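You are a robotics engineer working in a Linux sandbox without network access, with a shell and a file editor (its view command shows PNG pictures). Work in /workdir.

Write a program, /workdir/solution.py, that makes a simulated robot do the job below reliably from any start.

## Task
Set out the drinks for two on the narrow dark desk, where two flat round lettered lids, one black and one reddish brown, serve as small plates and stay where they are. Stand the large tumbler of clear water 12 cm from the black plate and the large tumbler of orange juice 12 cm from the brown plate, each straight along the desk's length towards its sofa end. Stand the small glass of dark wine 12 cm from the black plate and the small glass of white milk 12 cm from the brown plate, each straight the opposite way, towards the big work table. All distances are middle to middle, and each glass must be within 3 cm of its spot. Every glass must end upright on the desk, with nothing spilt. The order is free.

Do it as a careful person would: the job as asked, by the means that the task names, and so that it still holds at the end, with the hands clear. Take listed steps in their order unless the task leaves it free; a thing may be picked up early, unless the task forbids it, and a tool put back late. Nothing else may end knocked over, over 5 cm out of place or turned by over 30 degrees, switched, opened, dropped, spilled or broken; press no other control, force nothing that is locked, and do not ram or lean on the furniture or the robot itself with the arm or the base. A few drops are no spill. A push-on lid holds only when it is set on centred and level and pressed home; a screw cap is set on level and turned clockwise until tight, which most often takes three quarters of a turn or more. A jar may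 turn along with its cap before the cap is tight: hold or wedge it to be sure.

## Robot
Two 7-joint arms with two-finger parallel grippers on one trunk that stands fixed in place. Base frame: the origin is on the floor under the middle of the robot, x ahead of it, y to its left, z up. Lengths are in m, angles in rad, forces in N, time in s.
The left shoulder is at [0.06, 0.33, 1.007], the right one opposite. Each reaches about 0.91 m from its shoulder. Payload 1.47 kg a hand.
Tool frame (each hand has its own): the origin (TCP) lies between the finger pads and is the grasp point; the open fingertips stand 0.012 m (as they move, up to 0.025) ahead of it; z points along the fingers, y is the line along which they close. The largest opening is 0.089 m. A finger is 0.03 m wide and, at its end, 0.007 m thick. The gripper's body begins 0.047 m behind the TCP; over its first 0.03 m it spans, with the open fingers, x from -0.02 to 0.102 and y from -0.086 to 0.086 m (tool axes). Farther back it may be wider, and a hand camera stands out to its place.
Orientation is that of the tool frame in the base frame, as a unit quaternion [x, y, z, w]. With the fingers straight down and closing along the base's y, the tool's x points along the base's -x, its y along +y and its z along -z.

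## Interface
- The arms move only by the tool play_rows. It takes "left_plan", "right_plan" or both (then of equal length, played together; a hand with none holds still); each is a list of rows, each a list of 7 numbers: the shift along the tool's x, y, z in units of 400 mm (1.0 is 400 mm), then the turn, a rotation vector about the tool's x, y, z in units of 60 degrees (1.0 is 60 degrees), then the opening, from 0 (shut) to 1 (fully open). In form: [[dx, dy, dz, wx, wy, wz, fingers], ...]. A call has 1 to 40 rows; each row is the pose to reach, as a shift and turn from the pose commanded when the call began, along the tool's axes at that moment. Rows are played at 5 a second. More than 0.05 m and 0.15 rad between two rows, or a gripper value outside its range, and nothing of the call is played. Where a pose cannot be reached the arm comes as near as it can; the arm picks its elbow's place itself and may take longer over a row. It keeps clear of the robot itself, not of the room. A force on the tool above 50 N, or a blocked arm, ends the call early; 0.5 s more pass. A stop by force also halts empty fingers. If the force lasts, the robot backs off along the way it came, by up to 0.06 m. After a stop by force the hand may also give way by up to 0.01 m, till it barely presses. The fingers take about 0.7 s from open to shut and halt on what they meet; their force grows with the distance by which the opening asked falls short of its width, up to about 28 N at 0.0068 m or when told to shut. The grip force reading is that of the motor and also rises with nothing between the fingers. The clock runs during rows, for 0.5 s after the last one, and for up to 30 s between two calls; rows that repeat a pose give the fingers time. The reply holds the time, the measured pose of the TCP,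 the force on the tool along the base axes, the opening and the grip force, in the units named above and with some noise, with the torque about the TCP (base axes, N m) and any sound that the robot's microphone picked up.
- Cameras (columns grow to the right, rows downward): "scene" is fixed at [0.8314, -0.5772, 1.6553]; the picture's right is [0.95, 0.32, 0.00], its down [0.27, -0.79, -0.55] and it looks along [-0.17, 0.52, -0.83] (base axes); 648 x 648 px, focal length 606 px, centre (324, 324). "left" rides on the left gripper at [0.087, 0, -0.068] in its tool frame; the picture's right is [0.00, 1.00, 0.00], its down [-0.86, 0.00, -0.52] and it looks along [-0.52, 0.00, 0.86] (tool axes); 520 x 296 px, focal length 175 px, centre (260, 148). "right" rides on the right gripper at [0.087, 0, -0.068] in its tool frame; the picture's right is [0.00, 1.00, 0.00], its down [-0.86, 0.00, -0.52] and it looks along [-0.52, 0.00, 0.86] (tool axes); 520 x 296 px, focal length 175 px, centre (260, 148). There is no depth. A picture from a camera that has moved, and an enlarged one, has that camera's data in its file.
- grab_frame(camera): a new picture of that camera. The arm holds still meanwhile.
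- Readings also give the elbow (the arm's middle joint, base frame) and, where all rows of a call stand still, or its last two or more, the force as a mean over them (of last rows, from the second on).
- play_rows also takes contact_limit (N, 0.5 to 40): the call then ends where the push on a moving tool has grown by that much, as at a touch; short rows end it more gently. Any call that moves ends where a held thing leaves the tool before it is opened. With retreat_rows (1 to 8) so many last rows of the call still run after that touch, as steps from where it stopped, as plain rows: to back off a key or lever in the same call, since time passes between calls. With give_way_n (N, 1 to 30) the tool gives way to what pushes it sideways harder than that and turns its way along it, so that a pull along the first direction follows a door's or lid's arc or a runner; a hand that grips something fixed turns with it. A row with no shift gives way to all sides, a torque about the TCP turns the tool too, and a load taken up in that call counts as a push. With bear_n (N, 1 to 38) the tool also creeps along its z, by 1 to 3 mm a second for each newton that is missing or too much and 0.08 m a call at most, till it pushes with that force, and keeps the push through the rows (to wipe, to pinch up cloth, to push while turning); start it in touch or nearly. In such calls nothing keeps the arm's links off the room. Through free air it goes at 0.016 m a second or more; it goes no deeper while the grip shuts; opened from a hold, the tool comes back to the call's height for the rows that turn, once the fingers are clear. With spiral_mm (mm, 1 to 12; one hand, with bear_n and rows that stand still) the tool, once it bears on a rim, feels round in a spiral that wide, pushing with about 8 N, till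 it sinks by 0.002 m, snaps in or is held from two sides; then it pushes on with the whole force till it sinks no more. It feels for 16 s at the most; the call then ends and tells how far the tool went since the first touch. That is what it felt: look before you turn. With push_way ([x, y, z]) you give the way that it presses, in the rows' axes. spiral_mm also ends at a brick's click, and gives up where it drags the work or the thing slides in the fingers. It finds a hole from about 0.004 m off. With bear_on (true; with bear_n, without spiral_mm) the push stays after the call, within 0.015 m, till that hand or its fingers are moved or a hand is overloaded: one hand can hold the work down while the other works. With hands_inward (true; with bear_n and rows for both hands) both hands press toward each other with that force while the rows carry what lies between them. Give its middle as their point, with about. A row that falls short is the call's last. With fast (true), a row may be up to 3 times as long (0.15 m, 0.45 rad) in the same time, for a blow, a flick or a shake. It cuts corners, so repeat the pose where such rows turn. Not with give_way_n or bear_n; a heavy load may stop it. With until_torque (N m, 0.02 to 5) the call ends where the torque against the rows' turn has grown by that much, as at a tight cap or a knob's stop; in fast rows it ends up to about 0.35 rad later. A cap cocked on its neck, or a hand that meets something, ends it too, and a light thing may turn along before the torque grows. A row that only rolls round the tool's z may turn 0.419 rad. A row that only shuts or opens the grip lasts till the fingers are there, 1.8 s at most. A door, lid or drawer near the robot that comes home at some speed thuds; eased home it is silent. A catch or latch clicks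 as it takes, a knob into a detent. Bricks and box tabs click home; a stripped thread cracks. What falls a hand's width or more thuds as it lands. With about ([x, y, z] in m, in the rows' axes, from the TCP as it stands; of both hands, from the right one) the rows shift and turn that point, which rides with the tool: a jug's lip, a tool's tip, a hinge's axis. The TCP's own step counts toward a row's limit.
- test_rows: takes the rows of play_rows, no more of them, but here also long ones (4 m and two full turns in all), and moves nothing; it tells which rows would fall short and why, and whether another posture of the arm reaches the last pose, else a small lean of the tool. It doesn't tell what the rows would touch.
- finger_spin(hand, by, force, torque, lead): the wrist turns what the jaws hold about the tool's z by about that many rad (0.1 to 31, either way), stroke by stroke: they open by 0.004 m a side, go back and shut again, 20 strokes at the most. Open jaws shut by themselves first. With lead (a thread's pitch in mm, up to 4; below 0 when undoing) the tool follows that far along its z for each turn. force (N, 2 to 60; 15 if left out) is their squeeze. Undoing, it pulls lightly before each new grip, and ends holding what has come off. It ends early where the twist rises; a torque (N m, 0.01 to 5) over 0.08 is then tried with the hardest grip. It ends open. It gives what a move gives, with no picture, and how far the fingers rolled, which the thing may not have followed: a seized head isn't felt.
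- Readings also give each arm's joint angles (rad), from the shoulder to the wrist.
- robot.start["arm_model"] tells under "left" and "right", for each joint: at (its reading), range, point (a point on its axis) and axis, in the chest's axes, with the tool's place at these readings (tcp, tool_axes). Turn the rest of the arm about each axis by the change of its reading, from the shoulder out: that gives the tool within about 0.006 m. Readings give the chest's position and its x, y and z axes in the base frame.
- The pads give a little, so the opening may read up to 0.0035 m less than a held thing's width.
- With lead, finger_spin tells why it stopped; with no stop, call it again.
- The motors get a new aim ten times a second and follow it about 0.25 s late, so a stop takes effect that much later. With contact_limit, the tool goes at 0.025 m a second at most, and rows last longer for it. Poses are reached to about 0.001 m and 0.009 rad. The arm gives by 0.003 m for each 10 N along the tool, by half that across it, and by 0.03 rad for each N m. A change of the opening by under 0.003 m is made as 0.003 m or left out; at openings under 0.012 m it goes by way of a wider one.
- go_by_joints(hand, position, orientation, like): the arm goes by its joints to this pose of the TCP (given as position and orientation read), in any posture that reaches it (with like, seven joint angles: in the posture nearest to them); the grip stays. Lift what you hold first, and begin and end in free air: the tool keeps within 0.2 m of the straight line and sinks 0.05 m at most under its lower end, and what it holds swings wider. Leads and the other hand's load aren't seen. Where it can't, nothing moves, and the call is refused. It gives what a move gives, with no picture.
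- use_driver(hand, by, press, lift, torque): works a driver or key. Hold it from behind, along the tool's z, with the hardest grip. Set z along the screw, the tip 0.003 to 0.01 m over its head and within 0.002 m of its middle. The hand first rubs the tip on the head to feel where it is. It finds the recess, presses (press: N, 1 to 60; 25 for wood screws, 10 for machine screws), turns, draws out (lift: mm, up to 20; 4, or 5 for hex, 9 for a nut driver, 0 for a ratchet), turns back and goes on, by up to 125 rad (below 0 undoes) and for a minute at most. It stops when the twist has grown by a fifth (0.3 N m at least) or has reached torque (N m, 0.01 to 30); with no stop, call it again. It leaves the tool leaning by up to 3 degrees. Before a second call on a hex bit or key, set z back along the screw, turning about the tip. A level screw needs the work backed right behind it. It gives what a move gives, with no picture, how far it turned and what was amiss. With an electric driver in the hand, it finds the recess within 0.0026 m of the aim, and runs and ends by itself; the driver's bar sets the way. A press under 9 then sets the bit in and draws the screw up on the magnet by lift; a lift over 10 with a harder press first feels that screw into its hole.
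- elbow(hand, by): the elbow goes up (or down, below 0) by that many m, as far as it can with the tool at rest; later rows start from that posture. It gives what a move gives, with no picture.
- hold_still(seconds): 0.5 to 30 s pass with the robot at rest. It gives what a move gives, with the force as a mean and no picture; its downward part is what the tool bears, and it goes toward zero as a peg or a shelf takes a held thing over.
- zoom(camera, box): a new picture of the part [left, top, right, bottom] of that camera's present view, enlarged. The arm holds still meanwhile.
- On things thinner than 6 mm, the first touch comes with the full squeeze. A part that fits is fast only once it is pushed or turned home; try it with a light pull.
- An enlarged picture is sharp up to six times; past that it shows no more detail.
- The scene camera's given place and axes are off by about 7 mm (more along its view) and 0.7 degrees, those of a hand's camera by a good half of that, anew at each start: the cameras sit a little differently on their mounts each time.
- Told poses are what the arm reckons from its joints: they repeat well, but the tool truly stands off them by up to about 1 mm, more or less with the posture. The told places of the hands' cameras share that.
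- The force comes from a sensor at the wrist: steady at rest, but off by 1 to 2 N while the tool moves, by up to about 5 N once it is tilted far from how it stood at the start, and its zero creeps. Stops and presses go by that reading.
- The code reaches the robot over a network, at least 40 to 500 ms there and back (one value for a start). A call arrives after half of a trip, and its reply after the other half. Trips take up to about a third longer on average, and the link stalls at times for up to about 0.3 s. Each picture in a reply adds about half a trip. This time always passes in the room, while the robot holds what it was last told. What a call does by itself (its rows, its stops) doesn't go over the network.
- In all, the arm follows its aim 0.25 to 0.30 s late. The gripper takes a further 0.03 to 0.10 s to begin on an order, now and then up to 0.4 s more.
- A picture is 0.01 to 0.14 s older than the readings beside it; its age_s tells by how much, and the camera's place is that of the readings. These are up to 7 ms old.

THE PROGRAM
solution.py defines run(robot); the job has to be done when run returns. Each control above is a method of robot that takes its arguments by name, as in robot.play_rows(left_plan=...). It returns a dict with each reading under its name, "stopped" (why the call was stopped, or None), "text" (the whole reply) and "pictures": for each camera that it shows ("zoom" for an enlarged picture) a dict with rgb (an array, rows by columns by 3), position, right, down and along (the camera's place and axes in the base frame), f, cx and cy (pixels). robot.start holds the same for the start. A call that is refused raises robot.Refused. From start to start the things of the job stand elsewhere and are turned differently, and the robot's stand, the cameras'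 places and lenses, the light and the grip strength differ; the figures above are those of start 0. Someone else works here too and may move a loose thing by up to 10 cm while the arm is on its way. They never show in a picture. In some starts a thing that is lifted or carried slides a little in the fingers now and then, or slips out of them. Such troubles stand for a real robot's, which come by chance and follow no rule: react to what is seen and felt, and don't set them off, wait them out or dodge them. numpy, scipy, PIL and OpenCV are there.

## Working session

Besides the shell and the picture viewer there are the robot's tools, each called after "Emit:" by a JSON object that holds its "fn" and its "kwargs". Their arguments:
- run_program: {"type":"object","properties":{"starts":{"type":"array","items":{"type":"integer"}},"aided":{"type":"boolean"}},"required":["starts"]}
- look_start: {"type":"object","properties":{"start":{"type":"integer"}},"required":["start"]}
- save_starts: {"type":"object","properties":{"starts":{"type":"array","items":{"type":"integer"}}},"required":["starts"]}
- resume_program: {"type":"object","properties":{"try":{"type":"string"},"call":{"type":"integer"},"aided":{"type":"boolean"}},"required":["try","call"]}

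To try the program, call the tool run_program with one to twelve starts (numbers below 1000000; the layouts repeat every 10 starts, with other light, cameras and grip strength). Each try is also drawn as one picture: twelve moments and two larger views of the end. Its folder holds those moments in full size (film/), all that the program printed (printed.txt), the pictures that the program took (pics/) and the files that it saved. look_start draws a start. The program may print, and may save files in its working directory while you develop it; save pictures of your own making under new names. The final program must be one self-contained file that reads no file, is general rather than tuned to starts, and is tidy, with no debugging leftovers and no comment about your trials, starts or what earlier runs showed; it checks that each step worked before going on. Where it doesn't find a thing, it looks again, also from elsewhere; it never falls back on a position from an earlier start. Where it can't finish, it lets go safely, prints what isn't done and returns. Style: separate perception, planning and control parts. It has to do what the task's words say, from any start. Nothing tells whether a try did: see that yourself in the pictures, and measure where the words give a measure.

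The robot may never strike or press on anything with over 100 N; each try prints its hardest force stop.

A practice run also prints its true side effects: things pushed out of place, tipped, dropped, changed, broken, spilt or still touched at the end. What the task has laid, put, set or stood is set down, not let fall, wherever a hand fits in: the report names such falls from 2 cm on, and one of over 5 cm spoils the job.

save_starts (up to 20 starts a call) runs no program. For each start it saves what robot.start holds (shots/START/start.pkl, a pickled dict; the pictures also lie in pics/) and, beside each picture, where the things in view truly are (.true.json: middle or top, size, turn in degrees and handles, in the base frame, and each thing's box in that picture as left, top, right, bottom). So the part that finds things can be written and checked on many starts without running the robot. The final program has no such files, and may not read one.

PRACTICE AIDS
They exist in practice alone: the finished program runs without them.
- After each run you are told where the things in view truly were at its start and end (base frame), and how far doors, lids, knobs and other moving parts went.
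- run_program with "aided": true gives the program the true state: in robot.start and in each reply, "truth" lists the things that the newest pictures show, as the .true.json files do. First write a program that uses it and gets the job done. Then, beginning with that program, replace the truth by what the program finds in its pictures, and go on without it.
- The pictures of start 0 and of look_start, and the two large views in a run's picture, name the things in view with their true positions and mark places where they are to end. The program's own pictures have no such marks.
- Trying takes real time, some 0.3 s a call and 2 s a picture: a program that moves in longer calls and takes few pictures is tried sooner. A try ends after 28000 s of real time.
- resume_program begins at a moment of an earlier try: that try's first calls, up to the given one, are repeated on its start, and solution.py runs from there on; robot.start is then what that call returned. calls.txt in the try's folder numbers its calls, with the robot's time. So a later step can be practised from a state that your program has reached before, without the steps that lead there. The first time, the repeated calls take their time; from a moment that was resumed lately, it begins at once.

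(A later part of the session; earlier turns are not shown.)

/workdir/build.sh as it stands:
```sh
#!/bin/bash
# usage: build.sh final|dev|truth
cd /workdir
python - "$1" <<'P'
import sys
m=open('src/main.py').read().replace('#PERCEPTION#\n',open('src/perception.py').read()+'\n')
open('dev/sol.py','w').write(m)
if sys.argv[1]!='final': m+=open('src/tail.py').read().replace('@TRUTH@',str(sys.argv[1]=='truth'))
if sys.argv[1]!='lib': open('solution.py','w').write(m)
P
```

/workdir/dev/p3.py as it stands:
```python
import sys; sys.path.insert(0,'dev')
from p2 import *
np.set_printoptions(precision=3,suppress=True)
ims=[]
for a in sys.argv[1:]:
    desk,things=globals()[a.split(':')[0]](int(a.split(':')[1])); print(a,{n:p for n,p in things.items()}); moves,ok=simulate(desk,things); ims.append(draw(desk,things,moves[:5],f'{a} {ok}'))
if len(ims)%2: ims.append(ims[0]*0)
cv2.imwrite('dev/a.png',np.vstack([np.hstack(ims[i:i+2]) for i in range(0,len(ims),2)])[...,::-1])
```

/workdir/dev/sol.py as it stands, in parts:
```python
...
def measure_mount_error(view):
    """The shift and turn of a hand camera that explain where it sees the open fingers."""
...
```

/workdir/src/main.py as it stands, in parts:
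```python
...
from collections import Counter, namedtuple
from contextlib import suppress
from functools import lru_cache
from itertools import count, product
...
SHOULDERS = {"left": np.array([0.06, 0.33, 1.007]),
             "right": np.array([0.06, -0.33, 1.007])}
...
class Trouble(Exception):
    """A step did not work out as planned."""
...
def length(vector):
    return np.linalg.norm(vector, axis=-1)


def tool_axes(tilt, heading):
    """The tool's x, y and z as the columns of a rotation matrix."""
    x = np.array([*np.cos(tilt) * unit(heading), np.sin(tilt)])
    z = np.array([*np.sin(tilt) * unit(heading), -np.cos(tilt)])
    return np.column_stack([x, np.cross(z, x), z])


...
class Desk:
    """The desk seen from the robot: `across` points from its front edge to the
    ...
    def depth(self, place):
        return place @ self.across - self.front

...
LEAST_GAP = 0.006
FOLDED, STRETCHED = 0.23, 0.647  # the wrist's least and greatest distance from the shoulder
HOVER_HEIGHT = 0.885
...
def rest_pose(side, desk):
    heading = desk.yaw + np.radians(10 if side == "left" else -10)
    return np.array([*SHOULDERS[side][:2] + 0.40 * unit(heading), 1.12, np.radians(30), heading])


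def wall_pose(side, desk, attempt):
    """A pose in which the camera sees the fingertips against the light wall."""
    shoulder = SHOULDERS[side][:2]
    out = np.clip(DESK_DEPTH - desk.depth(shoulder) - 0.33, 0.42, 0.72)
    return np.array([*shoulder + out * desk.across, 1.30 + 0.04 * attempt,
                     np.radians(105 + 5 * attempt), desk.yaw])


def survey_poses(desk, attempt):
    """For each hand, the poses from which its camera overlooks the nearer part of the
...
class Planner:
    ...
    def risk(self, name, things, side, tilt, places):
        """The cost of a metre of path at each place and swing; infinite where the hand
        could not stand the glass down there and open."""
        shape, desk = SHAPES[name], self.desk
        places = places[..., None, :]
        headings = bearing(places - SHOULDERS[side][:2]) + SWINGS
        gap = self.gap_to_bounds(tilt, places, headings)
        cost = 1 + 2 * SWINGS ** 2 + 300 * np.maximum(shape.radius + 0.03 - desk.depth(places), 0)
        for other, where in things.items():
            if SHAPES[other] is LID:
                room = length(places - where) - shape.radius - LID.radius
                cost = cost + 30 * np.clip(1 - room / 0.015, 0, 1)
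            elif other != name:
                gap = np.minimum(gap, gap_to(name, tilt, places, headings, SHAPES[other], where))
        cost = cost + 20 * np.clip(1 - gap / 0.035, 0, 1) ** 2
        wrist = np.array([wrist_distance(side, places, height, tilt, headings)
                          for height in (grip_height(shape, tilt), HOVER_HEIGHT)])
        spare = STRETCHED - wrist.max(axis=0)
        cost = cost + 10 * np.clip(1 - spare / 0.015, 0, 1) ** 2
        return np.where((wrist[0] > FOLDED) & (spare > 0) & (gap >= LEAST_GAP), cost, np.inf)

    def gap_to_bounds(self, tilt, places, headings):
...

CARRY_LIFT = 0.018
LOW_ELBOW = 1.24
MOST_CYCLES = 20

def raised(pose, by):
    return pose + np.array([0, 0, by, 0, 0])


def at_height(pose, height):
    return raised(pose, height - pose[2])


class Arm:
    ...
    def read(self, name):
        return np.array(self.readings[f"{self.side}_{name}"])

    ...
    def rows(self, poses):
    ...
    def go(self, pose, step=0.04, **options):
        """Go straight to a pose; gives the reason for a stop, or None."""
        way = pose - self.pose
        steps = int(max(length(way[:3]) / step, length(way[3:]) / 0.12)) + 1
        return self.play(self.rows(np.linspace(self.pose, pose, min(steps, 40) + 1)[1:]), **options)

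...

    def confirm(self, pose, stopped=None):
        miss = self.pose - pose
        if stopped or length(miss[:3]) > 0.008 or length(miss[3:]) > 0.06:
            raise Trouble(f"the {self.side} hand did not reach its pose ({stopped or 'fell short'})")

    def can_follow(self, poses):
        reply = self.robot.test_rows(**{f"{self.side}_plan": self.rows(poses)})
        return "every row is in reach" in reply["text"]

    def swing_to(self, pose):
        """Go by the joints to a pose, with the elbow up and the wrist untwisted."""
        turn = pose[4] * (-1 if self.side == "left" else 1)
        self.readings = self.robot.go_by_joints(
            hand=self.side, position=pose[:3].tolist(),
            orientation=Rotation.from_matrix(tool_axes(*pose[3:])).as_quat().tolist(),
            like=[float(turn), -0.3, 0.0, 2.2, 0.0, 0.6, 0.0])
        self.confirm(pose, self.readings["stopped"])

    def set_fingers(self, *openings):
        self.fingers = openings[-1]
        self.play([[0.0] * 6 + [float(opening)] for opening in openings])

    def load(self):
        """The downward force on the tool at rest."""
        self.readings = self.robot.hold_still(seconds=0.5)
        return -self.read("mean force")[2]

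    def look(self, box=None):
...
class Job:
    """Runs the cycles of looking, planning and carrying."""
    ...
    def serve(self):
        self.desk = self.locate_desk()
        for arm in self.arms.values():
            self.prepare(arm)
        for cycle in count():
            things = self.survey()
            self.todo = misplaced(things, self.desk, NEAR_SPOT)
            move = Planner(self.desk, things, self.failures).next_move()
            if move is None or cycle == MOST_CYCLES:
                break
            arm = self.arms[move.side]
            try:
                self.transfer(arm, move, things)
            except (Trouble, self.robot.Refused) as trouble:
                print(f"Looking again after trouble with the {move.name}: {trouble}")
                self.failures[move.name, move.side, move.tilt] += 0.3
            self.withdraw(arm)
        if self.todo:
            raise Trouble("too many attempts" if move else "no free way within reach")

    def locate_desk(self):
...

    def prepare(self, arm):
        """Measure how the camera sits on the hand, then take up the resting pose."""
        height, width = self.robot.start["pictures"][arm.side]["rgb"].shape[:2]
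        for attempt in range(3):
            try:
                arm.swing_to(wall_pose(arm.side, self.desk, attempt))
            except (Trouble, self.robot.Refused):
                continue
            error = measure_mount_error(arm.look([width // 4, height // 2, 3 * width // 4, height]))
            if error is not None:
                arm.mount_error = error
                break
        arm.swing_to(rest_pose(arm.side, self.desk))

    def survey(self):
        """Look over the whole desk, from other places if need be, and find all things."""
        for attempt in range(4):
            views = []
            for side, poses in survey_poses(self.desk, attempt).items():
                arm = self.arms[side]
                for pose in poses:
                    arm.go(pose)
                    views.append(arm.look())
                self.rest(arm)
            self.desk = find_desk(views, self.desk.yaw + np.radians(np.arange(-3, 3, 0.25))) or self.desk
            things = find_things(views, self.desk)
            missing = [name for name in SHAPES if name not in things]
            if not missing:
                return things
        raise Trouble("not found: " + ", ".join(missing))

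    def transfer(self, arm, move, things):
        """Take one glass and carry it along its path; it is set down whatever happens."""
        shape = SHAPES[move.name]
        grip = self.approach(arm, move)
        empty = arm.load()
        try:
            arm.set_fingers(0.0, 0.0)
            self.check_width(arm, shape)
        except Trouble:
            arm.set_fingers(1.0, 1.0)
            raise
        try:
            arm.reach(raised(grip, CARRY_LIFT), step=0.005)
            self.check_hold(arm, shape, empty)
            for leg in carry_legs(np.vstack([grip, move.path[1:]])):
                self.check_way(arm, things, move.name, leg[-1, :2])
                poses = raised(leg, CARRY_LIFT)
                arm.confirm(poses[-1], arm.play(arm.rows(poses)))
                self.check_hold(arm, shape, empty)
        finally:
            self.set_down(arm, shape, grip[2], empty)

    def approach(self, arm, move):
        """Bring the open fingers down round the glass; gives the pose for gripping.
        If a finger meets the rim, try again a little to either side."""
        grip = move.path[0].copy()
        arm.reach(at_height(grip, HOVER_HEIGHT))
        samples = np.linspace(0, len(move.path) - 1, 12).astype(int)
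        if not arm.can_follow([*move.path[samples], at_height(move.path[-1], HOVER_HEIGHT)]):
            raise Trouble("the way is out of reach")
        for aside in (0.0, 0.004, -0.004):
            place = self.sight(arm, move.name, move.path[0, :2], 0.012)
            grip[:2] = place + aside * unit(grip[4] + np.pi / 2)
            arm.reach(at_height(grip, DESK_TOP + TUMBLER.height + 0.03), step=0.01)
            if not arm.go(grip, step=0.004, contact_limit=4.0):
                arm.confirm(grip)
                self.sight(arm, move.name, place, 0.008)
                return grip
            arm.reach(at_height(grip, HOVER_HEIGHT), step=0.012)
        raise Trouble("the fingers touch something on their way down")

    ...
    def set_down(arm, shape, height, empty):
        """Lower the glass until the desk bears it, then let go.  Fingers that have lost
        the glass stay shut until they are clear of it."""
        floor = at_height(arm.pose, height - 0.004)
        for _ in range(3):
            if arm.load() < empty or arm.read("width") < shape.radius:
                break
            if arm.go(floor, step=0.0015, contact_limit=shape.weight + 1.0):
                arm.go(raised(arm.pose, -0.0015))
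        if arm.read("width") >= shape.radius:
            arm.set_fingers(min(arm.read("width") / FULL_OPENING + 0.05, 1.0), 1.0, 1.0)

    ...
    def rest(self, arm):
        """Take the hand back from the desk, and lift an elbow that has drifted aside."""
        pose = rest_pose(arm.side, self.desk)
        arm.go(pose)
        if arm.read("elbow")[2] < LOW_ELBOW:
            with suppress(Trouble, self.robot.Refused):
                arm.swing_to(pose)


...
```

```bash
cd /workdir && sed -n 100,131p dev/o.txt | cut -c1-200; python - <<'E'
import pickle
L=pickle.load(open('runs/013_start52/log.pkl','rb'))
for i in range(292,310):
    e=L[i]
    if e['kind']=='call' and e['name']=='play_rows': print(i,[l for l in e['reply']['text'].split('\n') if not l.startswith(('left_','right_','chest','clock'))])
E
```

```text
246 270.0 hold_ l 0 [0.696 0.576 0.812] [44.9 20.9] w 0.0792 F [-0.02, 0.08, 2.03] J [-0.3  0.7 -0.1  2.  -0.2 -0.3  0.2] el 1.20 
247 273.2 play_ l 3 [0.696 0.576 0.812] [44.9 20.9] w 0.0888 F [0.24, 0.11, -0.22] J [-0.3  0.7 -0.1  2.  -0.2 -0.3  0.2] el 1.20 
248 275.3 play_ l 7 [0.696 0.576 0.894] [45.  20.9] w 0.0888 F [0.4, 0.1, -0.2] J [-0.4  0.5  0.   2.  -0.3 -0.1  0.2] el 1.24 
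276 find_desk  (np.float64(0.7853981633974483), np.float64(0.5120000000000002))
277 find_things  {'brown lid': array([0.764, 0.375]), 'black lid': array([0.61 , 0.662]), 'juice': array([0.85 , 0.289]), 'water': array([0.695, 0.575]), 'milk': array([0.679, 0.458]), 'wine': array([
278 MOVE (np.float64(1.4545278973397058), 'wine', 'left', np.float64(0.7853981633974483)) t 1.9
279 308.5 play_ l 7 [0.305 0.647 0.885] [ 45.3 100.3] w 0.0888 F [0.0, -0.4, 0.4] J [-1.7 -0.4  1.   2.7 -0.9  0.4  1.9] el 1.28 
280 test_rows every row is in reach
283 locate ['wine', array([0.305, 0.646]), 0.012] [0.307 0.648]
284 310.3 play_ l 3 [0.307 0.648 0.862] [ 44.9 100.4] w 0.0888 F [0.5, -0.2, 0.0] J [-1.8 -0.4  1.1  2.7 -1.1  0.4  2.1] el 1.29 
285 315.7 play_ l 23 [0.306 0.647 0.774] [ 44.8 100.4] w 0.0888 F [0.1, -0.2, 0.5] J [-2.5 -0.6  1.8  2.6 -1.4  0.1  2.5] el 1.24 
288 locate ['wine', array([0.307, 0.648]), 0.008] [0.307 0.648]
289 317.1 hold_ l 0 [0.306 0.647 0.774] [ 44.7 100.3] w 0.0888 F [0.18, -0.15, 0.38] J [-2.5 -0.6  1.8  2.6 -1.4  0.1  2.5] el 1.24 
290 318.6 play_ l 2 [0.306 0.648 0.774] [ 45.1 100.3] w 0.0616 F [0.07, -0.12, 0.38] J [-2.5 -0.6  1.8  2.6 -1.4  0.1  2.5] el 1.24 
291 320.2 play_ l 4 [0.306 0.648 0.792] [ 44.8 100.5] w 0.0616 F [0.1, -0.2, -1.5] J [-2.4 -0.5  1.7  2.6 -1.3  0.2  2.5] el 1.26 
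292 321.3 hold_ l 0 [0.307 0.648 0.792] [ 44.8 100.3] w 0.0616 F [0.18, -0.15, -1.74] J [-2.4 -0.5  1.7  2.6 -1.3  0.2  2.5] el 1.26 
295 find_stranger  None
296 323.9 play_ l 7 [0.328 0.662 0.792] [45.1 82.5] w 0.0616 F [0.2, -0.3, -1.7] J [-2.7 -0.4  1.9  2.5 -2.1  0.2  2.9] el 1.27 
297 325.1 hold_ l 0 [0.328 0.662 0.792] [45.1 82.6] w 0.0616 F [0.05, -0.19, -1.73] J [-2.7 -0.4  1.9  2.5 -2.1  0.2  2.9] el 1.27 
300 find_stranger  None
301 327.2 play_ l 7 [0.334 0.669 0.792] [45.  67.8] w 0.0616 F [0.0, -0.3, -1.3] J [-3.  -0.2  2.2  2.5 -2.7  0.3  3.1] el 1.29 
302 328.4 hold_ l 0 [0.334 0.669 0.792] [45.  67.9] w 0.0616 F [0.1, -0.08, -1.72] J [-3.  -0.2  2.2  2.5 -2.7  0.3  3.1] el 1.28 
303 330.1 play_ l 15 [0.333 0.667 0.788] [45.2 68. ] w 0.0616 F [0.1, -0.2, -1.7] J [-3.  -0.2  2.2  2.5 -2.7  0.3  3.1] el 1.28 
304 331.3 hold_ l 0 [0.334 0.667 0.788] [45.3 67.9] w 0.0616 F [0.11, -0.1, -1.63] J [-3.  -0.2  2.2  2.5 -2.7  0.3  3.1] el 1.28 
305 332.6 play_ l 13 [0.334 0.666 0.787] [44.8 67.9] w 0.0616 F [0.1, -0.1, -1.8] J [-3.  -0.2  2.2  2.5 -2.6  0.3  3.1] el 1.28 
306 333.8 hold_ l 0 [0.334 0.666 0.787] [44.9 67.8] w 0.0616 F [0.09, -0.09, -1.74] J [-3.  -0.2  2.2  2.5 -2.6  0.3  3.1] el 1.28 
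307 334.9 play_ l 12 [0.334 0.666 0.788] [45.1 68.5] w 0.0616 F [-0.2, -0.3, -1.6] J [-3.  -0.2  2.2  2.5 -2.6  0.3  3.1] el 1.28 
308 337.3 play_ l 3 [0.334 0.666 0.787] [45.3 68.4] w 0.0888 F [0.01, -0.17, -0.09] J [-3.  -0.2  2.2  2.5 -2.6  0.3  3.1] el 1.28 
309 339.8 play_ l 9 [0.334 0.666 0.895] [44.9 68.2] w 0.0888 F [0.0, 0.1, 0.3] J [-3.   0.5  2.1  2.7 -1.9  0.6  1.8] el 1.28 
311 345.9 go_by l 0 [0.29  0.658 1.121] [30.2 55.2] w 0.0888 F [0.0, -0.3, 0.3] J [-0.9 -0.7 -0.   2.4 -0.   0.9  0. ] el 1.27 
338 find_desk  (np.float64(0.7853981633974483), np.float64(0.5120000000000002))
339 find_things  {'brown lid': array([0.764, 0.375]), 'black lid': array([0.612, 0.661]), 'juice': array([0.851, 0.289]), 'water': array([0.695, 0.575]), 'milk': array([0.679, 0.458]), 'wine': array([
296 ["left joints allow a turn about the tool's z of: [6.283, -0.349]"]
301 ['left hand out of reach, approached as far as the arm can: row 5 (row 5: joint 1, 7 at its end (1 is at the shoulder); short by 0.001 m and 0.105 rad)', "left joints allow a turn about the tool's z of: [6.283, 0.0]"]
303 ['left hand out of reach, approached as far as the arm can: row 5 (row 5: joint 1, 7 at its end (1 is at the shoulder); short by 0.004 m and 0.0 rad)', "left joints allow a turn about the tool's z of: [6.283, 0.0]"]
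305 ['left hand out of reach, approached as far as the arm can: row 3 (row 3: joint 1, 7 at its end (1 is at the shoulder); short by 0.003 m and 0.0 rad)', "left joints allow a turn about the tool's z of: [6.283, 0.0]"]
307 ['left hand out of reach, approached as far as the arm can: row 2 (row 2: joint 1, 7 at its end (1 is at the shoulder); short by 0.003 m and 0.0 rad)', "left joints allow a turn about the tool's z of: [6.283, 0.0]"]
308 ["left joints allow a turn about the tool's z of: [6.283, 0.0]"]
309 ["left joints allow a turn about the tool's z of: [4.887, -1.396]"]
```

```bash
cd /workdir && python - <<'E'
m=open('src/main.py').read()
def rep(a,b):
    global m
    assert m.count(a)==1,(m.count(a),a); m=m.replace(a,b)
rep("0.23, 0.647","0.25, 0.647")
rep('''        spare = STRETCHED - wrist.max(axis=0)
        cost = cost + 10 * np.clip(1 - spare / 0.015, 0, 1) ** 2
        return np.where((wrist[0] > FOLDED) & (spare > 0) & (gap >= LEAST_GAP), cost, np.inf)
''','''        ease = np.minimum((STRETCHED - wrist) / 0.015, (wrist - FOLDED) / 0.04).min(axis=0)
        cost = cost + 10 * np.clip(1 - ease, 0, 1) ** 2
        return np.where((ease > 0) & (gap >= LEAST_GAP), cost, np.inf)
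''')
rep('''                poses = raised(leg, CARRY_LIFT)
''','''                poses = raised(leg, CARRY_LIFT)
                arm.check_reach([*poses, raised(leg[-1], -SET_DOWN_DEPTH)])
''')
rep('''    def can_follow(self, poses):
        reply = self.robot.test_rows(**{f"{self.side}_plan": self.rows(poses)})
        return "every row is in reach" in reply["text"]
''','''    def check_reach(self, poses):
        """Make sure, without moving, that the arm can follow these poses."""
        reply = self.robot.test_rows(**{f"{self.side}_plan": self.rows(poses)})
        if "every row is in reach" not in reply["text"]:
            raise Trouble(f"the way is out of the {self.side} hand's reach")
''')
rep('''        if not arm.can_follow([*move.path[samples], at_height(move.path[-1], HOVER_HEIGHT)]):
            raise Trouble("the way is out of reach")
''','''        arm.check_reach([*move.path[samples], at_height(move.path[-1], HOVER_HEIGHT)])
''')
rep("floor = at_height(arm.pose, height - 0.004)","floor = at_height(arm.pose, height - SET_DOWN_DEPTH)")
rep("CARRY_LIFT = 0.018\n","CARRY_LIFT = 0.018\nSET_DOWN_DEPTH = 0.004  # how far below its gripping height the hand feels for the desk\n")
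open('src/main.py','w').write(m)
E
./build.sh lib; export OMP_NUM_THREADS=1; python dev/p3.py moved:0 fresh:22 fresh:42 > dev/o2.txt & python dev/p1.py | cut -c1-130; wait; cut -c1-130 dev/o2.txt
```

```text
0
  water  left  tilt 25 cost 0.78 gap pick 0.089 min 0.035 put 0.045 lid 0.039 swing   0   0 len 0.24 miss 0.000 t 6.6
  wine   left  tilt 15 cost 0.78 gap pick 0.121 min 0.066 put 0.112 lid 0.020 swing   0   0 len 0.27 miss 0.000 t 3.6
  juice  right tilt 25 cost 0.89 gap pick 0.213 min 0.213 put 0.277 lid 0.017 swing   0   0 len 0.36 miss 0.000 t 1.9
  milk   right tilt 45 cost 0.93 gap pick 0.036 min 0.036 put 0.110 lid 0.048 swing   0   0 len 0.22 miss 0.000 t 0.8
1
  water  left  tilt 15 cost 0.49 gap pick 0.065 min 0.065 put 0.080 lid 0.039 swing   0   0 len 0.05 miss 0.000 t 5.1
  wine   left  tilt 25 cost 0.74 gap pick 0.129 min 0.064 put 0.114 lid 0.017 swing   0   0 len 0.21 miss 0.000 t 3.3
  juice  right tilt 35 cost 0.90 gap pick 0.244 min 0.174 put 0.185 lid 0.039 swing   0   0 len 0.28 miss 0.000 t 1.6
  milk   left  tilt 35 cost 1.41 gap pick 0.040 min 0.024 put 0.030 lid 0.017 swing  12   0 len 0.27 miss 0.010 t 0.8
2
  wine   left  tilt  0 cost 0.99 gap pick 0.028 min 0.028 put 0.042 lid 0.217 swing  12  12 len 0.23 miss 0.175 t 6.1
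  juice  left  tilt 25 cost 0.75 gap pick 0.159 min 0.156 put 0.293 lid 0.017 swing   0   0 len 0.22 miss 0.000 t 6.2
  milk   left  tilt 15 cost 0.63 gap pick 0.140 min 0.117 put 0.130 lid 0.048 swing   0   0 len 0.18 miss 0.000 t 3.1
  water  left  tilt 45 cost 1.25 gap pick 0.062 min 0.025 put 0.032 lid 0.017 swing   0   0 len 0.32 miss 0.000 t 1.6
  wine   left  tilt 45 cost 0.94 gap pick 0.274 min 0.118 put 0.118 lid 0.048 swing   0   0 len 0.19 miss 0.000 t 0.9
3
  wine   left  tilt 15 cost 0.61 gap pick 0.234 min 0.230 put 0.274 lid 0.017 swing   0   0 len 0.16 miss 0.000 t 4.8
  juice  right tilt 15 cost 0.53 gap pick 0.093 min 0.093 put 0.148 lid 0.039 swing   0   0 len 0.08 miss 0.000 t 2.7
  water  left  tilt 45 cost 0.90 gap pick 0.041 min 0.041 put 0.151 lid 0.039 swing   0   0 len 0.19 miss 0.000 t 1.6
  milk   right tilt 25 cost 0.73 gap pick 0.097 min 0.044 put 0.102 lid 0.017 swing   0   0 len 0.20 miss 0.000 t 0.8
4
  water  left  tilt 55 cost 1.29 gap pick 0.044 min 0.033 put 0.124 lid 0.039 swing   0   0 len 0.48 miss 0.000 t 4.1
  juice  right tilt 25 cost 0.76 gap pick 0.306 min 0.254 put 0.254 lid 0.039 swing   0   0 len 0.23 miss 0.000 t 2.9
  wine   left  tilt 55 cost 1.18 gap pick 0.157 min 0.100 put 0.115 lid 0.034 swing   0   0 len 0.38 miss 0.000 t 1.4
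  milk   right tilt 25 cost 0.68 gap pick 0.136 min 0.104 put 0.104 lid 0.048 swing   0   0 len 0.12 miss 0.000 t 0.8
5
  water  left  tilt 15 cost 1.62 gap pick 0.152 min 0.073 put 0.097 lid 0.039 swing   0   0 len 0.29 miss 0.000 t 8.7
  juice  right tilt 15 cost 0.58 gap pick 0.047 min 0.047 put 0.163 lid 0.039 swing   0   0 len 0.13 miss 0.000 t 4.3
  wine   left  tilt 15 cost 0.70 gap pick 0.047 min 0.047 put 0.110 lid 0.017 swing   0   0 len 0.26 miss 0.000 t 2.4
  milk   right tilt 35 cost 1.10 gap pick 0.147 min 0.043 put 0.043 lid 0.017 swing   0   0 len 0.48 miss 0.000 t 1.3
6
  water  right tilt 15 cost 0.72 gap pick 0.037 min 0.036 put 0.057 lid 0.039 swing  36  12 len 0.04 miss 0.000 t 7.4
  wine   left  tilt 15 cost 0.59 gap pick 0.174 min 0.115 put 0.115 lid 0.048 swing   0   0 len 0.14 miss 0.000 t 3.5
  juice  right tilt 15 cost 0.62 gap pick 0.112 min 0.081 put 0.126 lid 0.017 swing   0   0 len 0.17 miss 0.000 t 1.8
  milk   right tilt 35 cost 0.93 gap pick 0.044 min 0.035 put 0.035 lid 0.036 swing  12  36 len 0.06 miss 0.000 t 1.1
7
  water  left  tilt 25 cost 0.58 gap pick 0.179 min 0.168 put 0.174 lid 0.039 swing   0   0 len 0.04 miss 0.000 t 7.6
  wine   left  tilt 25 cost 0.80 gap pick 0.154 min 0.072 put 0.110 lid 0.017 swing   0   0 len 0.26 miss 0.000 t 4.4
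  juice  right tilt 15 cost 0.76 gap pick 0.102 min 0.102 put 0.281 lid 0.017 swing   0   0 len 0.31 miss 0.000 t 2.3
  milk   right tilt 15 cost 1.45 gap pick 0.190 min 0.106 put 0.106 lid 0.048 swing   0   0 len 0.29 miss 0.000 t 1.3
8
  water  left  tilt 45 cost 0.99 gap pick 0.095 min 0.095 put 0.199 lid 0.039 swing   0   0 len 0.29 miss 0.000 t 6.2
  wine   left  tilt 35 cost 0.96 gap pick 0.198 min 0.084 put 0.114 lid 0.017 swing   0   0 len 0.34 miss 0.000 t 2.9
  juice  right tilt 15 cost 0.56 gap pick 0.085 min 0.080 put 0.102 lid 0.039 swing   0   0 len 0.11 miss 0.000 t 1.4
  milk   right tilt 15 cost 0.58 gap pick 0.073 min 0.066 put 0.108 lid 0.017 swing   0   0 len 0.13 miss 0.000 t 0.8
9
  water  left  tilt 45 cost 1.01 gap pick 0.128 min 0.099 put 0.237 lid 0.017 swing   0   0 len 0.31 miss 0.000 t 6.8
  wine   left  tilt 35 cost 0.81 gap pick 0.218 min 0.114 put 0.114 lid 0.048 swing   0   0 len 0.19 miss 0.000 t 3.9
  juice  right tilt 15 cost 0.59 gap pick 0.093 min 0.093 put 0.198 lid 0.039 swing   0   0 len 0.15 miss 0.000 t 2.1
  milk   right tilt 25 cost 1.80 gap pick 0.172 min 0.039 put 0.039 lid 0.020 swing   0   0 len 0.26 miss 0.000 t 1.3
moved:0 {'water': array([0.637, 0.023]), 'juice': array([ 0.621, -0.171]), 'wine': array([0.608, 0.278]), 'milk': array([0.875, 0.
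  milk   left  tilt 55 cost 1.17 gap pick 0.045 min 0.036 put 0.036 lid 0.167 swing -12 -24 len 0.09 miss 0.170 t 5.0
  water  left  tilt 25 cost 0.78 gap pick 0.089 min 0.062 put 0.087 lid 0.039 swing   0   0 len 0.24 miss 0.000 t 6.1
  wine   left  tilt 15 cost 0.78 gap pick 0.121 min 0.066 put 0.112 lid 0.020 swing   0   0 len 0.27 miss 0.000 t 3.9
  juice  right tilt 25 cost 0.89 gap pick 0.203 min 0.201 put 0.277 lid 0.017 swing   0   0 len 0.36 miss 0.000 t 1.9
  milk   right tilt 45 cost 0.88 gap pick 0.068 min 0.068 put 0.110 lid 0.048 swing   0   0 len 0.17 miss 0.000 t 0.9
fresh:22 {'black lid': array([0.342, 0.629]), 'brown lid': array([0.783, 0.437]), 'water': array([0.328, 0.514]), 'juice': array([
  wine   left  tilt 15 cost 0.70 gap pick 0.044 min 0.043 put 0.086 lid 0.017 swing   0   0 len 0.25 miss 0.000 t 4.9
  juice  left  tilt 35 cost 1.40 gap pick 0.197 min 0.196 put 0.300 lid 0.017 swing   0   0 len 0.36 miss 0.000 t 2.5
  milk   left  tilt 15 cost 0.91 gap pick 0.029 min 0.029 put 0.138 lid 0.048 swing  12 -12 len 0.23 miss 0.000 t 1.1
  water  left  tilt -10 cost 0.78 gap pick 0.126 min 0.117 put 0.152 lid 0.017 swing   0   0 len 0.11 miss 0.000 t 0.7
fresh:42 {'black lid': array([0.341, 0.607]), 'brown lid': array([0.573, 0.358]), 'water': array([0.398, 0.508]), 'juice': array([
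  water  left  tilt  0 cost 0.62 gap pick 0.154 min 0.152 put 0.173 lid 0.029 swing   0   0 len 0.03 miss 0.000 t 6.2
  wine   left  tilt -10 cost 0.75 gap pick 0.130 min 0.113 put 0.115 lid 0.048 swing   0   0 len 0.08 miss 0.000 t 3.7
  milk   left  tilt  0 cost 1.49 gap pick 0.083 min 0.028 put 0.028 lid 0.017 swing   0 -36 len 0.39 miss 0.000 t 2.2
  juice  left  tilt 15 cost 0.59 gap pick 0.133 min 0.122 put 0.157 lid 0.017 swing   0   0 len 0.14 miss 0.000 t 1.0
```

```bash
cd /workdir && python - <<'E'
m=open('src/main.py').read()
def rep(a,b):
    global m
    assert m.count(a)==1,(m.count(a),a); m=m.replace(a,b)
rep('''        for arm in self.arms.values():
            self.prepare(arm)
''','''        for side in sorted(self.arms, key=lambda side: -self.desk.depth(SHOULDERS[side][:2])):
            self.prepare(self.arms[side])
''')
open('src/main.py','w').write(m)
E
./build.sh lib; cp dev/sol.py solution.py && cat >> solution.py <<'E'

def run(robot):
    job = Job(robot); real = job.locate_desk()
    key = robot.start["truth"][0]["centre"] if "centre" in robot.start["truth"][0] else None
    xs = [o["centre"][:2] for o in robot.start["truth"] if o["name"] == "tumbler"]
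    table = {(0.637, 0.023): -45, (0.634, 0.118): -30, (0.807, -0.086): 30, (0.708, -0.137): -60, (0.564, 0.032): 60, (0.713, -0.139): -90, (0.814, 0.195): 90}
    yaw = table[min(table, key=lambda k: min(length(np.array(x) - k) for x in xs))]
    job.desk = Desk(np.radians(yaw), 0.51); print("yaw", yaw)
    for side in sorted(job.arms, key=lambda side: -job.desk.depth(SHOULDERS[side][:2])):
        arm = job.arms[side]
        for pose, nm in ((wall_pose(side, job.desk, 0), "wall"), (rest_pose(side, job.desk), "rest")):
            try: arm.swing_to(pose); print(side, nm, "ok", arm.read("joint angles").round(1), arm.read("elbow")[2])
            except (Trouble, robot.Refused) as t: print(side, nm, pose.round(2), str(t)[:150])
    for side, poses in survey_poses(job.desk, 0).items():
        arm = job.arms[side]; o = []
        for pose in poses:
            s = arm.go(pose); o.append("%.0f%s" % (1e3 * length((arm.pose - pose)[:3]), "!" if s else ""))
        job.rest(arm); print(side, o, arm.read("joint angles").round(1))
E
```

```text
(no output)
```

Emit:
{"fn": "run_program", "kwargs": {"starts": [0,1,3,4,5,6,7], "aided": true}}

```text
start 0: the program ran to its end; ended at 39 s after 14 calls; force stops 0; side effects: none; picture: runs/014_start0/film.png
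truly, at the start (base frame, m): tumbler middle [0.637, 0.023, 0.786], turned 69.0 degrees; narrow desk top top [0.73, 0.0, 0.74], turned 180.0 degrees; tumbler middle [0.621, -0.171, 0.786], turned -59.0 degrees; crystal candle holder middle [0.608, 0.278, 0.769], turned -82.0 degrees; crystal candle holder middle [0.821, 0.034, 0.769], turned -177.0 degrees; desk drawer middle [0.676, -0.151, 0.673], slid to 0.0 (shut 0.0, open 0.3)
truly, at the end (base frame, m): tumbler middle [0.637, 0.023, 0.786], turned 69.0 degrees; narrow desk top top [0.73, 0.0, 0.74], turned 180.0 degrees; tumbler middle [0.621, -0.171, 0.786], turned -59.0 degrees; crystal candle holder middle [0.608, 0.278, 0.769], turned -82.0 degrees; crystal candle holder middle [0.821, 0.034, 0.769], turned -177.0 degrees
truly, parts that move: desk drawer slides from 0 (shut) to 300 (open) mm: 0 at the start, 0 to 0 on the way, 0 at the end
yaw -45
right wall ok [-1.  -0.9  0.2  2.4  2.9  0.3 -2.8] 1.238
right rest ok [-0.9 -0.7 -0.   2.4 -0.   0.9  0. ] 1.2701
left wall ok [ 1.8  0.5 -1.3  1.5  3.   0.4 -2.5] 1.2561
left rest ok [ 0.6 -0.7  0.   2.4  0.   0.9 -0. ] 1.2701
left [] [ 0.6 -0.7  0.   2.4  0.   0.9 -0. ]
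right ['1', '1', '1', '1', '1', '1', '2', '1'] [-0.9 -0.7 -0.   2.4 -0.   0.9  0. ]

start 1: the program ran to its end; ended at 43 s after 14 calls; force stops 0; side effects: none; picture: runs/014_start1/film.png
truly, at the start (base frame, m): tumbler middle [0.634, 0.118, 0.786], turned 135.0 degrees; narrow desk top top [0.73, 0.05, 0.74], turned 180.0 degrees; tumbler middle [0.662, -0.364, 0.786], turned 28.0 degrees; crystal candle holder middle [0.856, 0.326, 0.769], turned -169.0 degrees; crystal candle holder middle [0.642, -0.035, 0.769], turned -99.0 degrees; polish tin lid middle [0.674, 0.251, 0.744], turned 180.0 degrees
truly, at the end (base frame, m): tumbler middle [0.634, 0.118, 0.786], turned 135.0 degrees; narrow desk top top [0.73, 0.05, 0.74], turned 180.0 degrees; tumbler middle [0.662, -0.364, 0.786], turned 28.0 degrees; crystal candle holder middle [0.856, 0.326, 0.769], turned -169.0 degrees; crystal candle holder middle [0.642, -0.035, 0.769], turned -99.0 degrees; polish tin lid middle [0.674, 0.251, 0.744], turned 180.0 degrees
truly, parts that move: desk drawer slides from 0 (shut) to 300 (open) mm: 0 at the start, 0 to 0 on the way, 0 at the end; speaker volume down key slides from 0 (shut) to 2 (open) mm: -0 at the start, -0 to -0 on the way, -0 at the end; speaker play key slides from 0 (shut) to 2 (open) mm: -0 at the start, -0 to -0 on the way, -0 at the end; speaker power key slides from 0 (shut) to 2 (open) mm: -0 at the start, -0 to -0 on the way, -0 at the end
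yaw -30
right wall ok [-0.8 -0.9  0.2  2.5  2.9  0.3 -2.7] 1.234
right rest ok [-0.7 -0.7 -0.   2.4 -0.   0.9  0. ] 1.27
left wall ok [-0.5  0.5  1.3  1.5 -3.   0.4  2.5] 1.259
left rest ok [ 0.4 -0.7 -0.   2.4 -0.   0.9  0. ] 1.2701
left ['1'] [ 0.3 -0.7 -0.   2.4  0.   0.9 -0. ]
right ['1', '2', '1', '1', '1', '1', '1'] [-0.4 -0.7 -0.3  2.4 -0.3  0.9  0.2]

start 3: the program ran to its end; ended at 37 s after 14 calls; force stops 0; side effects: none; picture: runs/014_start3/film.png
truly, at the start (base frame, m): tumbler middle [0.807, -0.086, 0.786], turned 12.0 degrees; narrow desk top top [0.78, 0.0, 0.74], turned 180.0 degrees; tumbler middle [0.76, -0.355, 0.786], turned -64.0 degrees; crystal candle holder middle [0.673, 0.236, 0.769], turned -164.0 degrees; crystal candle holder middle [0.841, -0.194, 0.769], turned 172.0 degrees; wax tin lid middle [0.679, -0.236, 0.744], turned 180.0 degrees; desk drawer middle [0.726, -0.151, 0.673], slid to 0.0 (shut 0.0, open 0.3)
truly, at the end (base frame, m): tumbler middle [0.807, -0.086, 0.786], turned 12.0 degrees; narrow desk top top [0.78, 0.0, 0.74], turned 180.0 degrees; tumbler middle [0.76, -0.355, 0.786], turned -64.0 degrees; crystal candle holder middle [0.673, 0.236, 0.769], turned -164.0 degrees; crystal candle holder middle [0.841, -0.194, 0.769], turned 172.0 degrees; wax dauber middle [0.575, 0.75, 0.769], turned 180.0 degrees; wax tin lid middle [0.679, -0.236, 0.744], turned 180.0 degrees
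truly, parts that move: desk drawer slides from 0 (shut) to 300 (open) mm: 0 at the start, 0 to 0 on the way, 0 at the end
yaw 30
left wall [0.42 0.54 1.3  1.83 0.52] it found no way there; nothing moved
left rest ok [-0.7 -0.7 -0.   2.4 -0.   0.9  0. ] 1.27
right wall ok [-0.3  0.8  1.4  1.6  0.2 -0.8 -1.1] 1.2021
right rest ok [ 0.4 -0.7 -0.   2.4 -0.   0.9  0. ] 1.2698
left ['2', '2', '1', '2', '1', '1', '2'] [-1.1 -0.7  0.3  2.4  0.3  0.9 -0.3]
right ['1'] [ 0.3 -0.7  0.   2.4  0.   0.9 -0. ]

start 4: the program ran to its end; ended at 34 s after 14 calls; force stops 0; side effects: none; picture: runs/014_start4/film.png
truly, at the start (base frame, m): tumbler middle [0.708, -0.137, 0.786], turned -24.0 degrees; narrow desk top top [0.73, 0.0, 0.74], turned 180.0 degrees; tumbler middle [0.625, -0.387, 0.786], turned 21.0 degrees; crystal candle holder middle [0.612, 0.159, 0.769], turned 42.0 degrees; crystal candle holder middle [0.76, -0.017, 0.769], turned -3.0 degrees
truly, at the end (base frame, m): tumbler middle [0.708, -0.137, 0.786], turned -24.0 degrees; narrow desk top top [0.73, 0.0, 0.74], turned 180.0 degrees; tumbler middle [0.625, -0.387, 0.786], turned 21.0 degrees; crystal candle holder middle [0.612, 0.159, 0.769], turned 42.0 degrees; crystal candle holder middle [0.76, -0.017, 0.769], turned -3.0 degrees
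truly, parts that move: desk drawer slides from 0 (shut) to 300 (open) mm: 0 at the start, 0 to 0 on the way, 0 at the end
yaw -60
right wall ok [-0.7 -0.9 -0.3  2.5 -2.9  0.3  2.6] 1.2319
right rest ok [-1.2 -0.7  0.   2.4  0.   0.9  0. ] 1.2702
left wall [ 0.42 -0.29  1.3   1.83 -1.05] it found no way there; nothing moved
left rest ok [ 0.8 -0.7  0.   2.4  0.   0.9 -0. ] 1.27
left [] [ 0.8 -0.7  0.   2.4  0.   0.9 -0. ]
right ['1', '2', '2', '1', '1', '1', '1', '1'] [-1.2 -0.7 -0.   2.4 -0.   0.9  0. ]

start 5: the program ran to its end; ended at 36 s after 14 calls; force stops 0; side effects: none; picture: runs/014_start5/film.png
truly, at the start (base frame, m): tumbler middle [0.564, 0.032, 0.786], turned -19.0 degrees; narrow desk top top [0.73, 0.05, 0.74], turned -180.0 degrees; tumbler middle [0.645, -0.199, 0.786], turned -111.0 degrees; crystal candle holder middle [0.618, 0.276, 0.769], turned 137.0 degrees; crystal candle holder middle [0.579, -0.314, 0.769], turned 66.0 degrees; polish tin lid middle [0.775, 0.338, 0.744], turned -180.0 degrees; desk drawer middle [0.676, -0.1, 0.673], slid to 0.0 (shut 0.0, open 0.3); wax tin lid middle [0.753, -0.035, 0.744], turned -180.0 degrees
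truly, at the end (base frame, m): tumbler middle [0.564, 0.032, 0.786], turned -19.0 degrees; narrow desk top top [0.73, 0.05, 0.74], turned -180.0 degrees; tumbler middle [0.645, -0.199, 0.786], turned -111.0 degrees; crystal candle holder middle [0.618, 0.276, 0.769], turned 137.0 degrees; crystal candle holder middle [0.579, -0.314, 0.769], turned 66.0 degrees
truly, parts that move: desk drawer slides from 0 (shut) to 300 (open) mm: 0 at the start, 0 to 0 on the way, 0 at the end
yaw 60
left wall ok [-0.1 -0.8 -0.5  2.7  0.5 -1.  -0.8] 1.2488
left rest ok [-1.2 -0.7  0.   2.4  0.   0.9 -0. ] 1.27
right wall ok [-1.1 -0.5  1.9  1.5  3.   0.4 -2.5] 1.2581
right rest ok [ 0.9 -0.7  0.   2.4  0.   0.9 -0. ] 1.27
left ['3', '2', '1', '1', '2', '1', '1', '2'] [-1.2 -0.7  0.   2.4  0.   0.9 -0. ]
right [] [ 0.9 -0.7  0.   2.4  0.   0.9 -0. ]

start 6: the program ran to its end; ended at 36 s after 14 calls; force stops 0; side effects: none; picture: runs/014_start6/film.png
truly, at the start (base frame, m): tumbler middle [0.713, -0.139, 0.786], turned 16.0 degrees; narrow desk top top [0.73, -0.05, 0.74], turned -180.0 degrees; tumbler middle [0.612, -0.42, 0.786], turned 171.0 degrees; crystal candle holder middle [0.574, 0.147, 0.769], turned 91.0 degrees; crystal candle holder middle [0.709, -0.246, 0.769], turned -165.0 degrees; polish tin lid middle [0.716, 0.023, 0.744], turned -180.0 degrees; wax tin lid middle [0.761, -0.343, 0.744], turned -180.0 degrees
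truly, at the end (base frame, m): tumbler middle [0.713, -0.139, 0.786], turned 16.0 degrees; narrow desk top top [0.73, -0.05, 0.74], turned -180.0 degrees; tumbler middle [0.612, -0.42, 0.786], turned 171.0 degrees; crystal candle holder middle [0.574, 0.147, 0.769], turned 91.0 degrees; crystal candle holder middle [0.709, -0.246, 0.769], turned -165.0 degrees
yaw -90
right wall ok [-1.3 -0.9 -0.2  2.4 -2.9  0.3  2.7] 1.235
right rest ok [-1.7 -0.7 -0.   2.4 -0.   0.9  0. ] 1.2698
left wall [ 0.06 -0.39  1.3   1.83 -1.57] it found no way there; nothing moved
left rest ok [ 1.4 -0.7  0.   2.4  0.   0.9 -0. ] 1.2702
left [] [ 1.4 -0.7  0.   2.4  0.   0.9 -0. ]
right ['1', '2', '1', '2', '2', '1', '2', '1'] [-1.7 -0.7 -0.1  2.4 -0.   0.9  0. ]

start 7: the program ran to its end; ended at 37 s after 14 calls; force stops 0; side effects: none; picture: runs/014_start7/film.png
truly, at the start (base frame, m): tumbler middle [0.814, 0.195, 0.786], turned 29.0 degrees; narrow desk top top [0.73, 0.05, 0.74], turned -180.0 degrees; tumbler middle [0.636, -0.101, 0.786], turned 12.0 degrees; crystal candle holder middle [0.619, 0.35, 0.769], turned 104.0 degrees; crystal candle holder middle [0.558, 0.079, 0.769], turned 74.0 degrees; desk drawer middle [0.676, -0.1, 0.673], slid to 0.0 (shut 0.0, open 0.3); wax tin lid middle [0.772, -0.224, 0.744], turned -180.0 degrees
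truly, at the end (base frame, m): tumbler middle [0.814, 0.195, 0.786], turned 29.0 degrees; narrow desk top top [0.73, 0.05, 0.74], turned -180.0 degrees; tumbler middle [0.636, -0.101, 0.786], turned 12.0 degrees; crystal candle holder middle [0.619, 0.35, 0.769], turned 104.0 degrees; crystal candle holder middle [0.558, 0.079, 0.769], turned 74.0 degrees
truly, parts that move: desk drawer slides from 0 (shut) to 300 (open) mm: 0 at the start, 0 to 0 on the way, 0 at the end
yaw 90
left wall [0.06 0.75 1.3  1.83 1.57] it found no way there; nothing moved
left rest ok [-1.7 -0.7 -0.   2.4 -0.   0.9  0. ] 1.2701
right wall [0.06 0.39 1.3  1.83 1.57] it found no way there; nothing moved
right rest ok [ 1.4 -0.7  0.   2.4  0.   0.9 -0. ] 1.2698
left ['4', '2', '2', '1', '2', '1', '2', '1'] [-1.7 -0.7 -0.1  2.4 -0.1  0.9  0. ]
right [] [ 1.4 -0.7  0.   2.4  0.   0.9 -0. ]
```

```bash
cd /workdir && python - <<'E'
m=open('src/main.py').read()
def block(a,b,new):
    global m
    i=m.index(a); j=m.index(b,i); m=m[:i]+new+m[j:]
block("    def prepare(","    def survey(",'''    def prepare(self, arm):
        """Measure how the camera sits on the hand, then take up the resting pose."""
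        height, width = self.robot.start["pictures"][arm.side]["rgb"].shape[:2]
        fingers_box = [width // 4, height // 2, 3 * width // 4, height]
        for attempt in range(3):
            error = None
            if arm.swing_to(wall_pose(arm.side, self.desk, attempt)):
                error = measure_mount_error(arm.look(fingers_box))
            if not arm.swing_to(rest_pose(arm.side, self.desk)):
                self.rest(arm)
            if error is not None:
                arm.mount_error = error
                return
        print(f"The {arm.side} camera is used as given: its mount could not be measured.")

''')
block("    def swing_to(","    def set_fingers(",'''    def swing_to(self, pose):
        """Go by the joints to a pose, with the elbow up and the wrist untwisted; tells
        whether the arm got there."""
        turn = pose[4] * (-1 if self.side == "left" else 1)
        try:
            self.readings = self.robot.go_by_joints(
                hand=self.side, position=pose[:3].tolist(),
                orientation=Rotation.from_matrix(tool_axes(*pose[3:])).as_quat().tolist(),
                like=[float(turn), -0.3, 0.0, 2.2, 0.0, 0.6, 0.0])
        except self.robot.Refused:
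            return False
        return self.is_at(pose)

''')
block("    def confirm(","    def check_reach(",'''    def is_at(self, pose):
        miss = self.pose - pose
        return length(miss[:3]) < 0.008 and length(miss[3:]) < 0.06

    def confirm(self, pose, stopped=None):
        if stopped or not self.is_at(pose):
            raise Trouble(f"the {self.side} hand fell short ({stopped or 'out of reach'})")

''')
m=m.replace('''            with suppress(Trouble, self.robot.Refused):
                arm.swing_to(pose)
''','''            arm.swing_to(pose)
''').replace("from contextlib import suppress\n","")
open('src/main.py','w').write(m)
s=open('solution.py').read(); t=s[s.rindex("\ndef run(robot):"):]
i=t.index("        for pose, nm in"); j=t.index("    for side, poses in")
t=t[:i]+'''        sw = arm.swing_to
        def log(pose, sw=sw, arm=arm):
            r = sw(pose); print(arm.side, "wall" if pose[2] > 1.2 else "rest", r, arm.read("joint angles").round(1)); return r
        arm.swing_to = log
        job.prepare(arm)
'''+t[j:]
open('dev/t_yaw.py','w').write(t)
E
./build.sh lib; cat dev/sol.py dev/t_yaw.py > solution.py
```

```text
(no output)
```

Emit:
{"fn": "run_program", "kwargs": {"starts": [3,4,7], "aided": true}}

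```text
start 3: the program ran to its end; ended at 43 s after 18 calls; force stops 0; side effects: none; picture: runs/015_start3/film.png
truly, at the start (base frame, m): tumbler middle [0.807, -0.086, 0.786], turned 12.0 degrees; narrow desk top top [0.78, 0.0, 0.74], turned 180.0 degrees; tumbler middle [0.76, -0.355, 0.786], turned -64.0 degrees; crystal candle holder middle [0.673, 0.236, 0.769], turned -164.0 degrees; crystal candle holder middle [0.841, -0.194, 0.769], turned 172.0 degrees; wax tin lid middle [0.679, -0.236, 0.744], turned 180.0 degrees; desk drawer middle [0.726, -0.151, 0.673], slid to 0.0 (shut 0.0, open 0.3)
truly, at the end (base frame, m): tumbler middle [0.807, -0.086, 0.786], turned 12.0 degrees; narrow desk top top [0.78, 0.0, 0.74], turned 180.0 degrees; tumbler middle [0.76, -0.355, 0.786], turned -64.0 degrees; crystal candle holder middle [0.673, 0.236, 0.769], turned -164.0 degrees; crystal candle holder middle [0.841, -0.194, 0.769], turned 172.0 degrees; wax dauber middle [0.575, 0.75, 0.769], turned 180.0 degrees; wax tin lid middle [0.679, -0.236, 0.744], turned 180.0 degrees
truly, parts that move: desk drawer slides from 0 (shut) to 300 (open) mm: 0 at the start, 0 to 0 on the way, 0 at the end
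yaw 30
left wall False [ 0.9 -0.2 -0.4  2.  -0.1  1.3 -2.6]
left rest True [-0.7 -0.7 -0.   2.4 -0.   0.9  0. ]
left wall True [ 0.1 -0.9 -0.4  2.4 -2.7  0.4  2.3]
left rest True [-0.7 -0.7 -0.   2.4 -0.   0.9  0. ]
right wall True [-0.3  0.8  1.4  1.6  0.2 -0.8 -1.1]
right rest True [ 0.4 -0.7 -0.   2.4 -0.   0.9  0. ]
left ['1', '1', '0', '1', '1', '1', '2'] [-1.1 -0.7  0.3  2.4  0.3  0.9 -0.2]
right ['1'] [ 0.3 -0.7  0.   2.4  0.   0.9 -0. ]

start 4: the program ran to its end; ended at 64 s after 25 calls; force stops 0; side effects: none; picture: runs/015_start4/film.png
truly, at the start (base frame, m): tumbler middle [0.708, -0.137, 0.786], turned -24.0 degrees; narrow desk top top [0.73, 0.0, 0.74], turned 180.0 degrees; tumbler middle [0.625, -0.387, 0.786], turned 21.0 degrees; crystal candle holder middle [0.612, 0.159, 0.769], turned 42.0 degrees; crystal candle holder middle [0.76, -0.017, 0.769], turned -3.0 degrees
truly, at the end (base frame, m): tumbler middle [0.708, -0.137, 0.786], turned -24.0 degrees; narrow desk top top [0.73, 0.0, 0.74], turned 180.0 degrees; tumbler middle [0.625, -0.387, 0.786], turned 21.0 degrees; crystal candle holder middle [0.612, 0.159, 0.769], turned 42.0 degrees; crystal candle holder middle [0.76, -0.017, 0.769], turned -3.0 degrees
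truly, parts that move: speaker volume up key slides from 0 (shut) to 2 (open) mm: -0 at the start, -0 to -0 on the way, -0 at the end; speaker volume down key slides from 0 (shut) to 2 (open) mm: -0 at the start, -0 to -0 on the way, -0 at the end; speaker play key slides from 0 (shut) to 2 (open) mm: -0 at the start, -0 to -0 on the way, -0 at the end; speaker power key slides from 0 (shut) to 2 (open) mm: -0 at the start, -0 to -0 on the way, -0 at the end; desk drawer slides from 0 (shut) to 300 (open) mm: 0 at the start, 0 to 0 on the way, 0 at the end
yaw -60
right wall True [-0.7 -0.9 -0.3  2.5 -2.8  0.3  2.6]
right rest True [-1.2 -0.7  0.   2.4  0.   0.9  0. ]
right wall True [-0.4 -1.  -0.5  2.4 -2.7  0.4  2.3]
right rest True [-1.2 -0.7  0.   2.4  0.   0.9  0. ]
left wall True [ 1.6  0.5 -0.8  1.7 -0.1 -0.8  0.5]
left rest True [ 0.9 -0.7  0.   2.4  0.   0.9 -0. ]
left wall True [ 1.9  0.4 -1.1  1.5  3.1  0.5 -2.7]
left rest True [ 0.9 -0.7  0.   2.4  0.   0.9 -0. ]
left wall True [-1.1 -0.8  1.5  1.4  3.1  0.5 -2.1]
left rest True [ 0.9 -0.7  0.   2.4  0.   0.9 -0. ]
left [] [ 0.8 -0.7  0.   2.4  0.   0.9 -0. ]
right ['1', '1', '2', '1', '2', '2', '2', '1'] [-1.2 -0.7 -0.   2.4 -0.   0.9  0. ]

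start 7: the program ran to its end; ended at 55 s after 24 calls; force stops 0; side effects: none; picture: runs/015_start7/film.png
truly, at the start (base frame, m): tumbler middle [0.814, 0.195, 0.786], turned 29.0 degrees; narrow desk top top [0.73, 0.05, 0.74], turned -180.0 degrees; tumbler middle [0.636, -0.101, 0.786], turned 12.0 degrees; crystal candle holder middle [0.619, 0.35, 0.769], turned 104.0 degrees; crystal candle holder middle [0.558, 0.079, 0.769], turned 74.0 degrees; desk drawer middle [0.676, -0.1, 0.673], slid to 0.0 (shut 0.0, open 0.3); wax tin lid middle [0.772, -0.224, 0.744], turned -180.0 degrees
truly, at the end (base frame, m): tumbler middle [0.814, 0.195, 0.786], turned 29.0 degrees; narrow desk top top [0.73, 0.05, 0.74], turned -180.0 degrees; tumbler middle [0.636, -0.101, 0.786], turned 12.0 degrees; crystal candle holder middle [0.619, 0.35, 0.769], turned 104.0 degrees; crystal candle holder middle [0.558, 0.079, 0.769], turned 74.0 degrees
truly, parts that move: desk drawer slides from 0 (shut) to 300 (open) mm: 0 at the start, 0 to 0 on the way, 0 at the end
yaw 90
left wall False [ 0.6 -0.4 -0.3  2.1 -0.1  1.4 -2.7]
left rest True [-1.7 -0.7 -0.   2.4 -0.   0.9  0. ]
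left wall True [-1.2 -0.9 -0.3  2.4 -2.8  0.4  2.6]
left rest True [-1.7 -0.7 -0.   2.4 -0.   0.9  0. ]
left wall True [-2.3 -0.9  0.5  2.4  2.8  0.5 -2.3]
left rest True [-1.7 -0.7 -0.   2.4 -0.   0.9  0. ]
The left camera is used as given: its mount could not be measured.
right wall False [ 0.5 -0.1  0.   2.1  0.   1.1 -2.6]
right rest True [ 1.4 -0.7  0.   2.4  0.   0.9 -0. ]
right wall False [ 1.4 -0.7  0.   2.4  0.   0.9 -0. ]
right rest True [ 1.4 -0.7  0.   2.4  0.   0.9 -0. ]
right wall False [ 1.4 -0.7  0.   2.4  0.   0.9 -0. ]
right rest True [ 1.4 -0.7  0.   2.4  0.   0.9 -0. ]
The right camera is used as given: its mount could not be measured.
left ['1', '2', '1', '2', '2', '2', '1', '1'] [-1.7 -0.7 -0.1  2.4 -0.1  0.9  0. ]
right [] [ 1.4 -0.7  0.   2.4  0.   0.9 -0. ]
```

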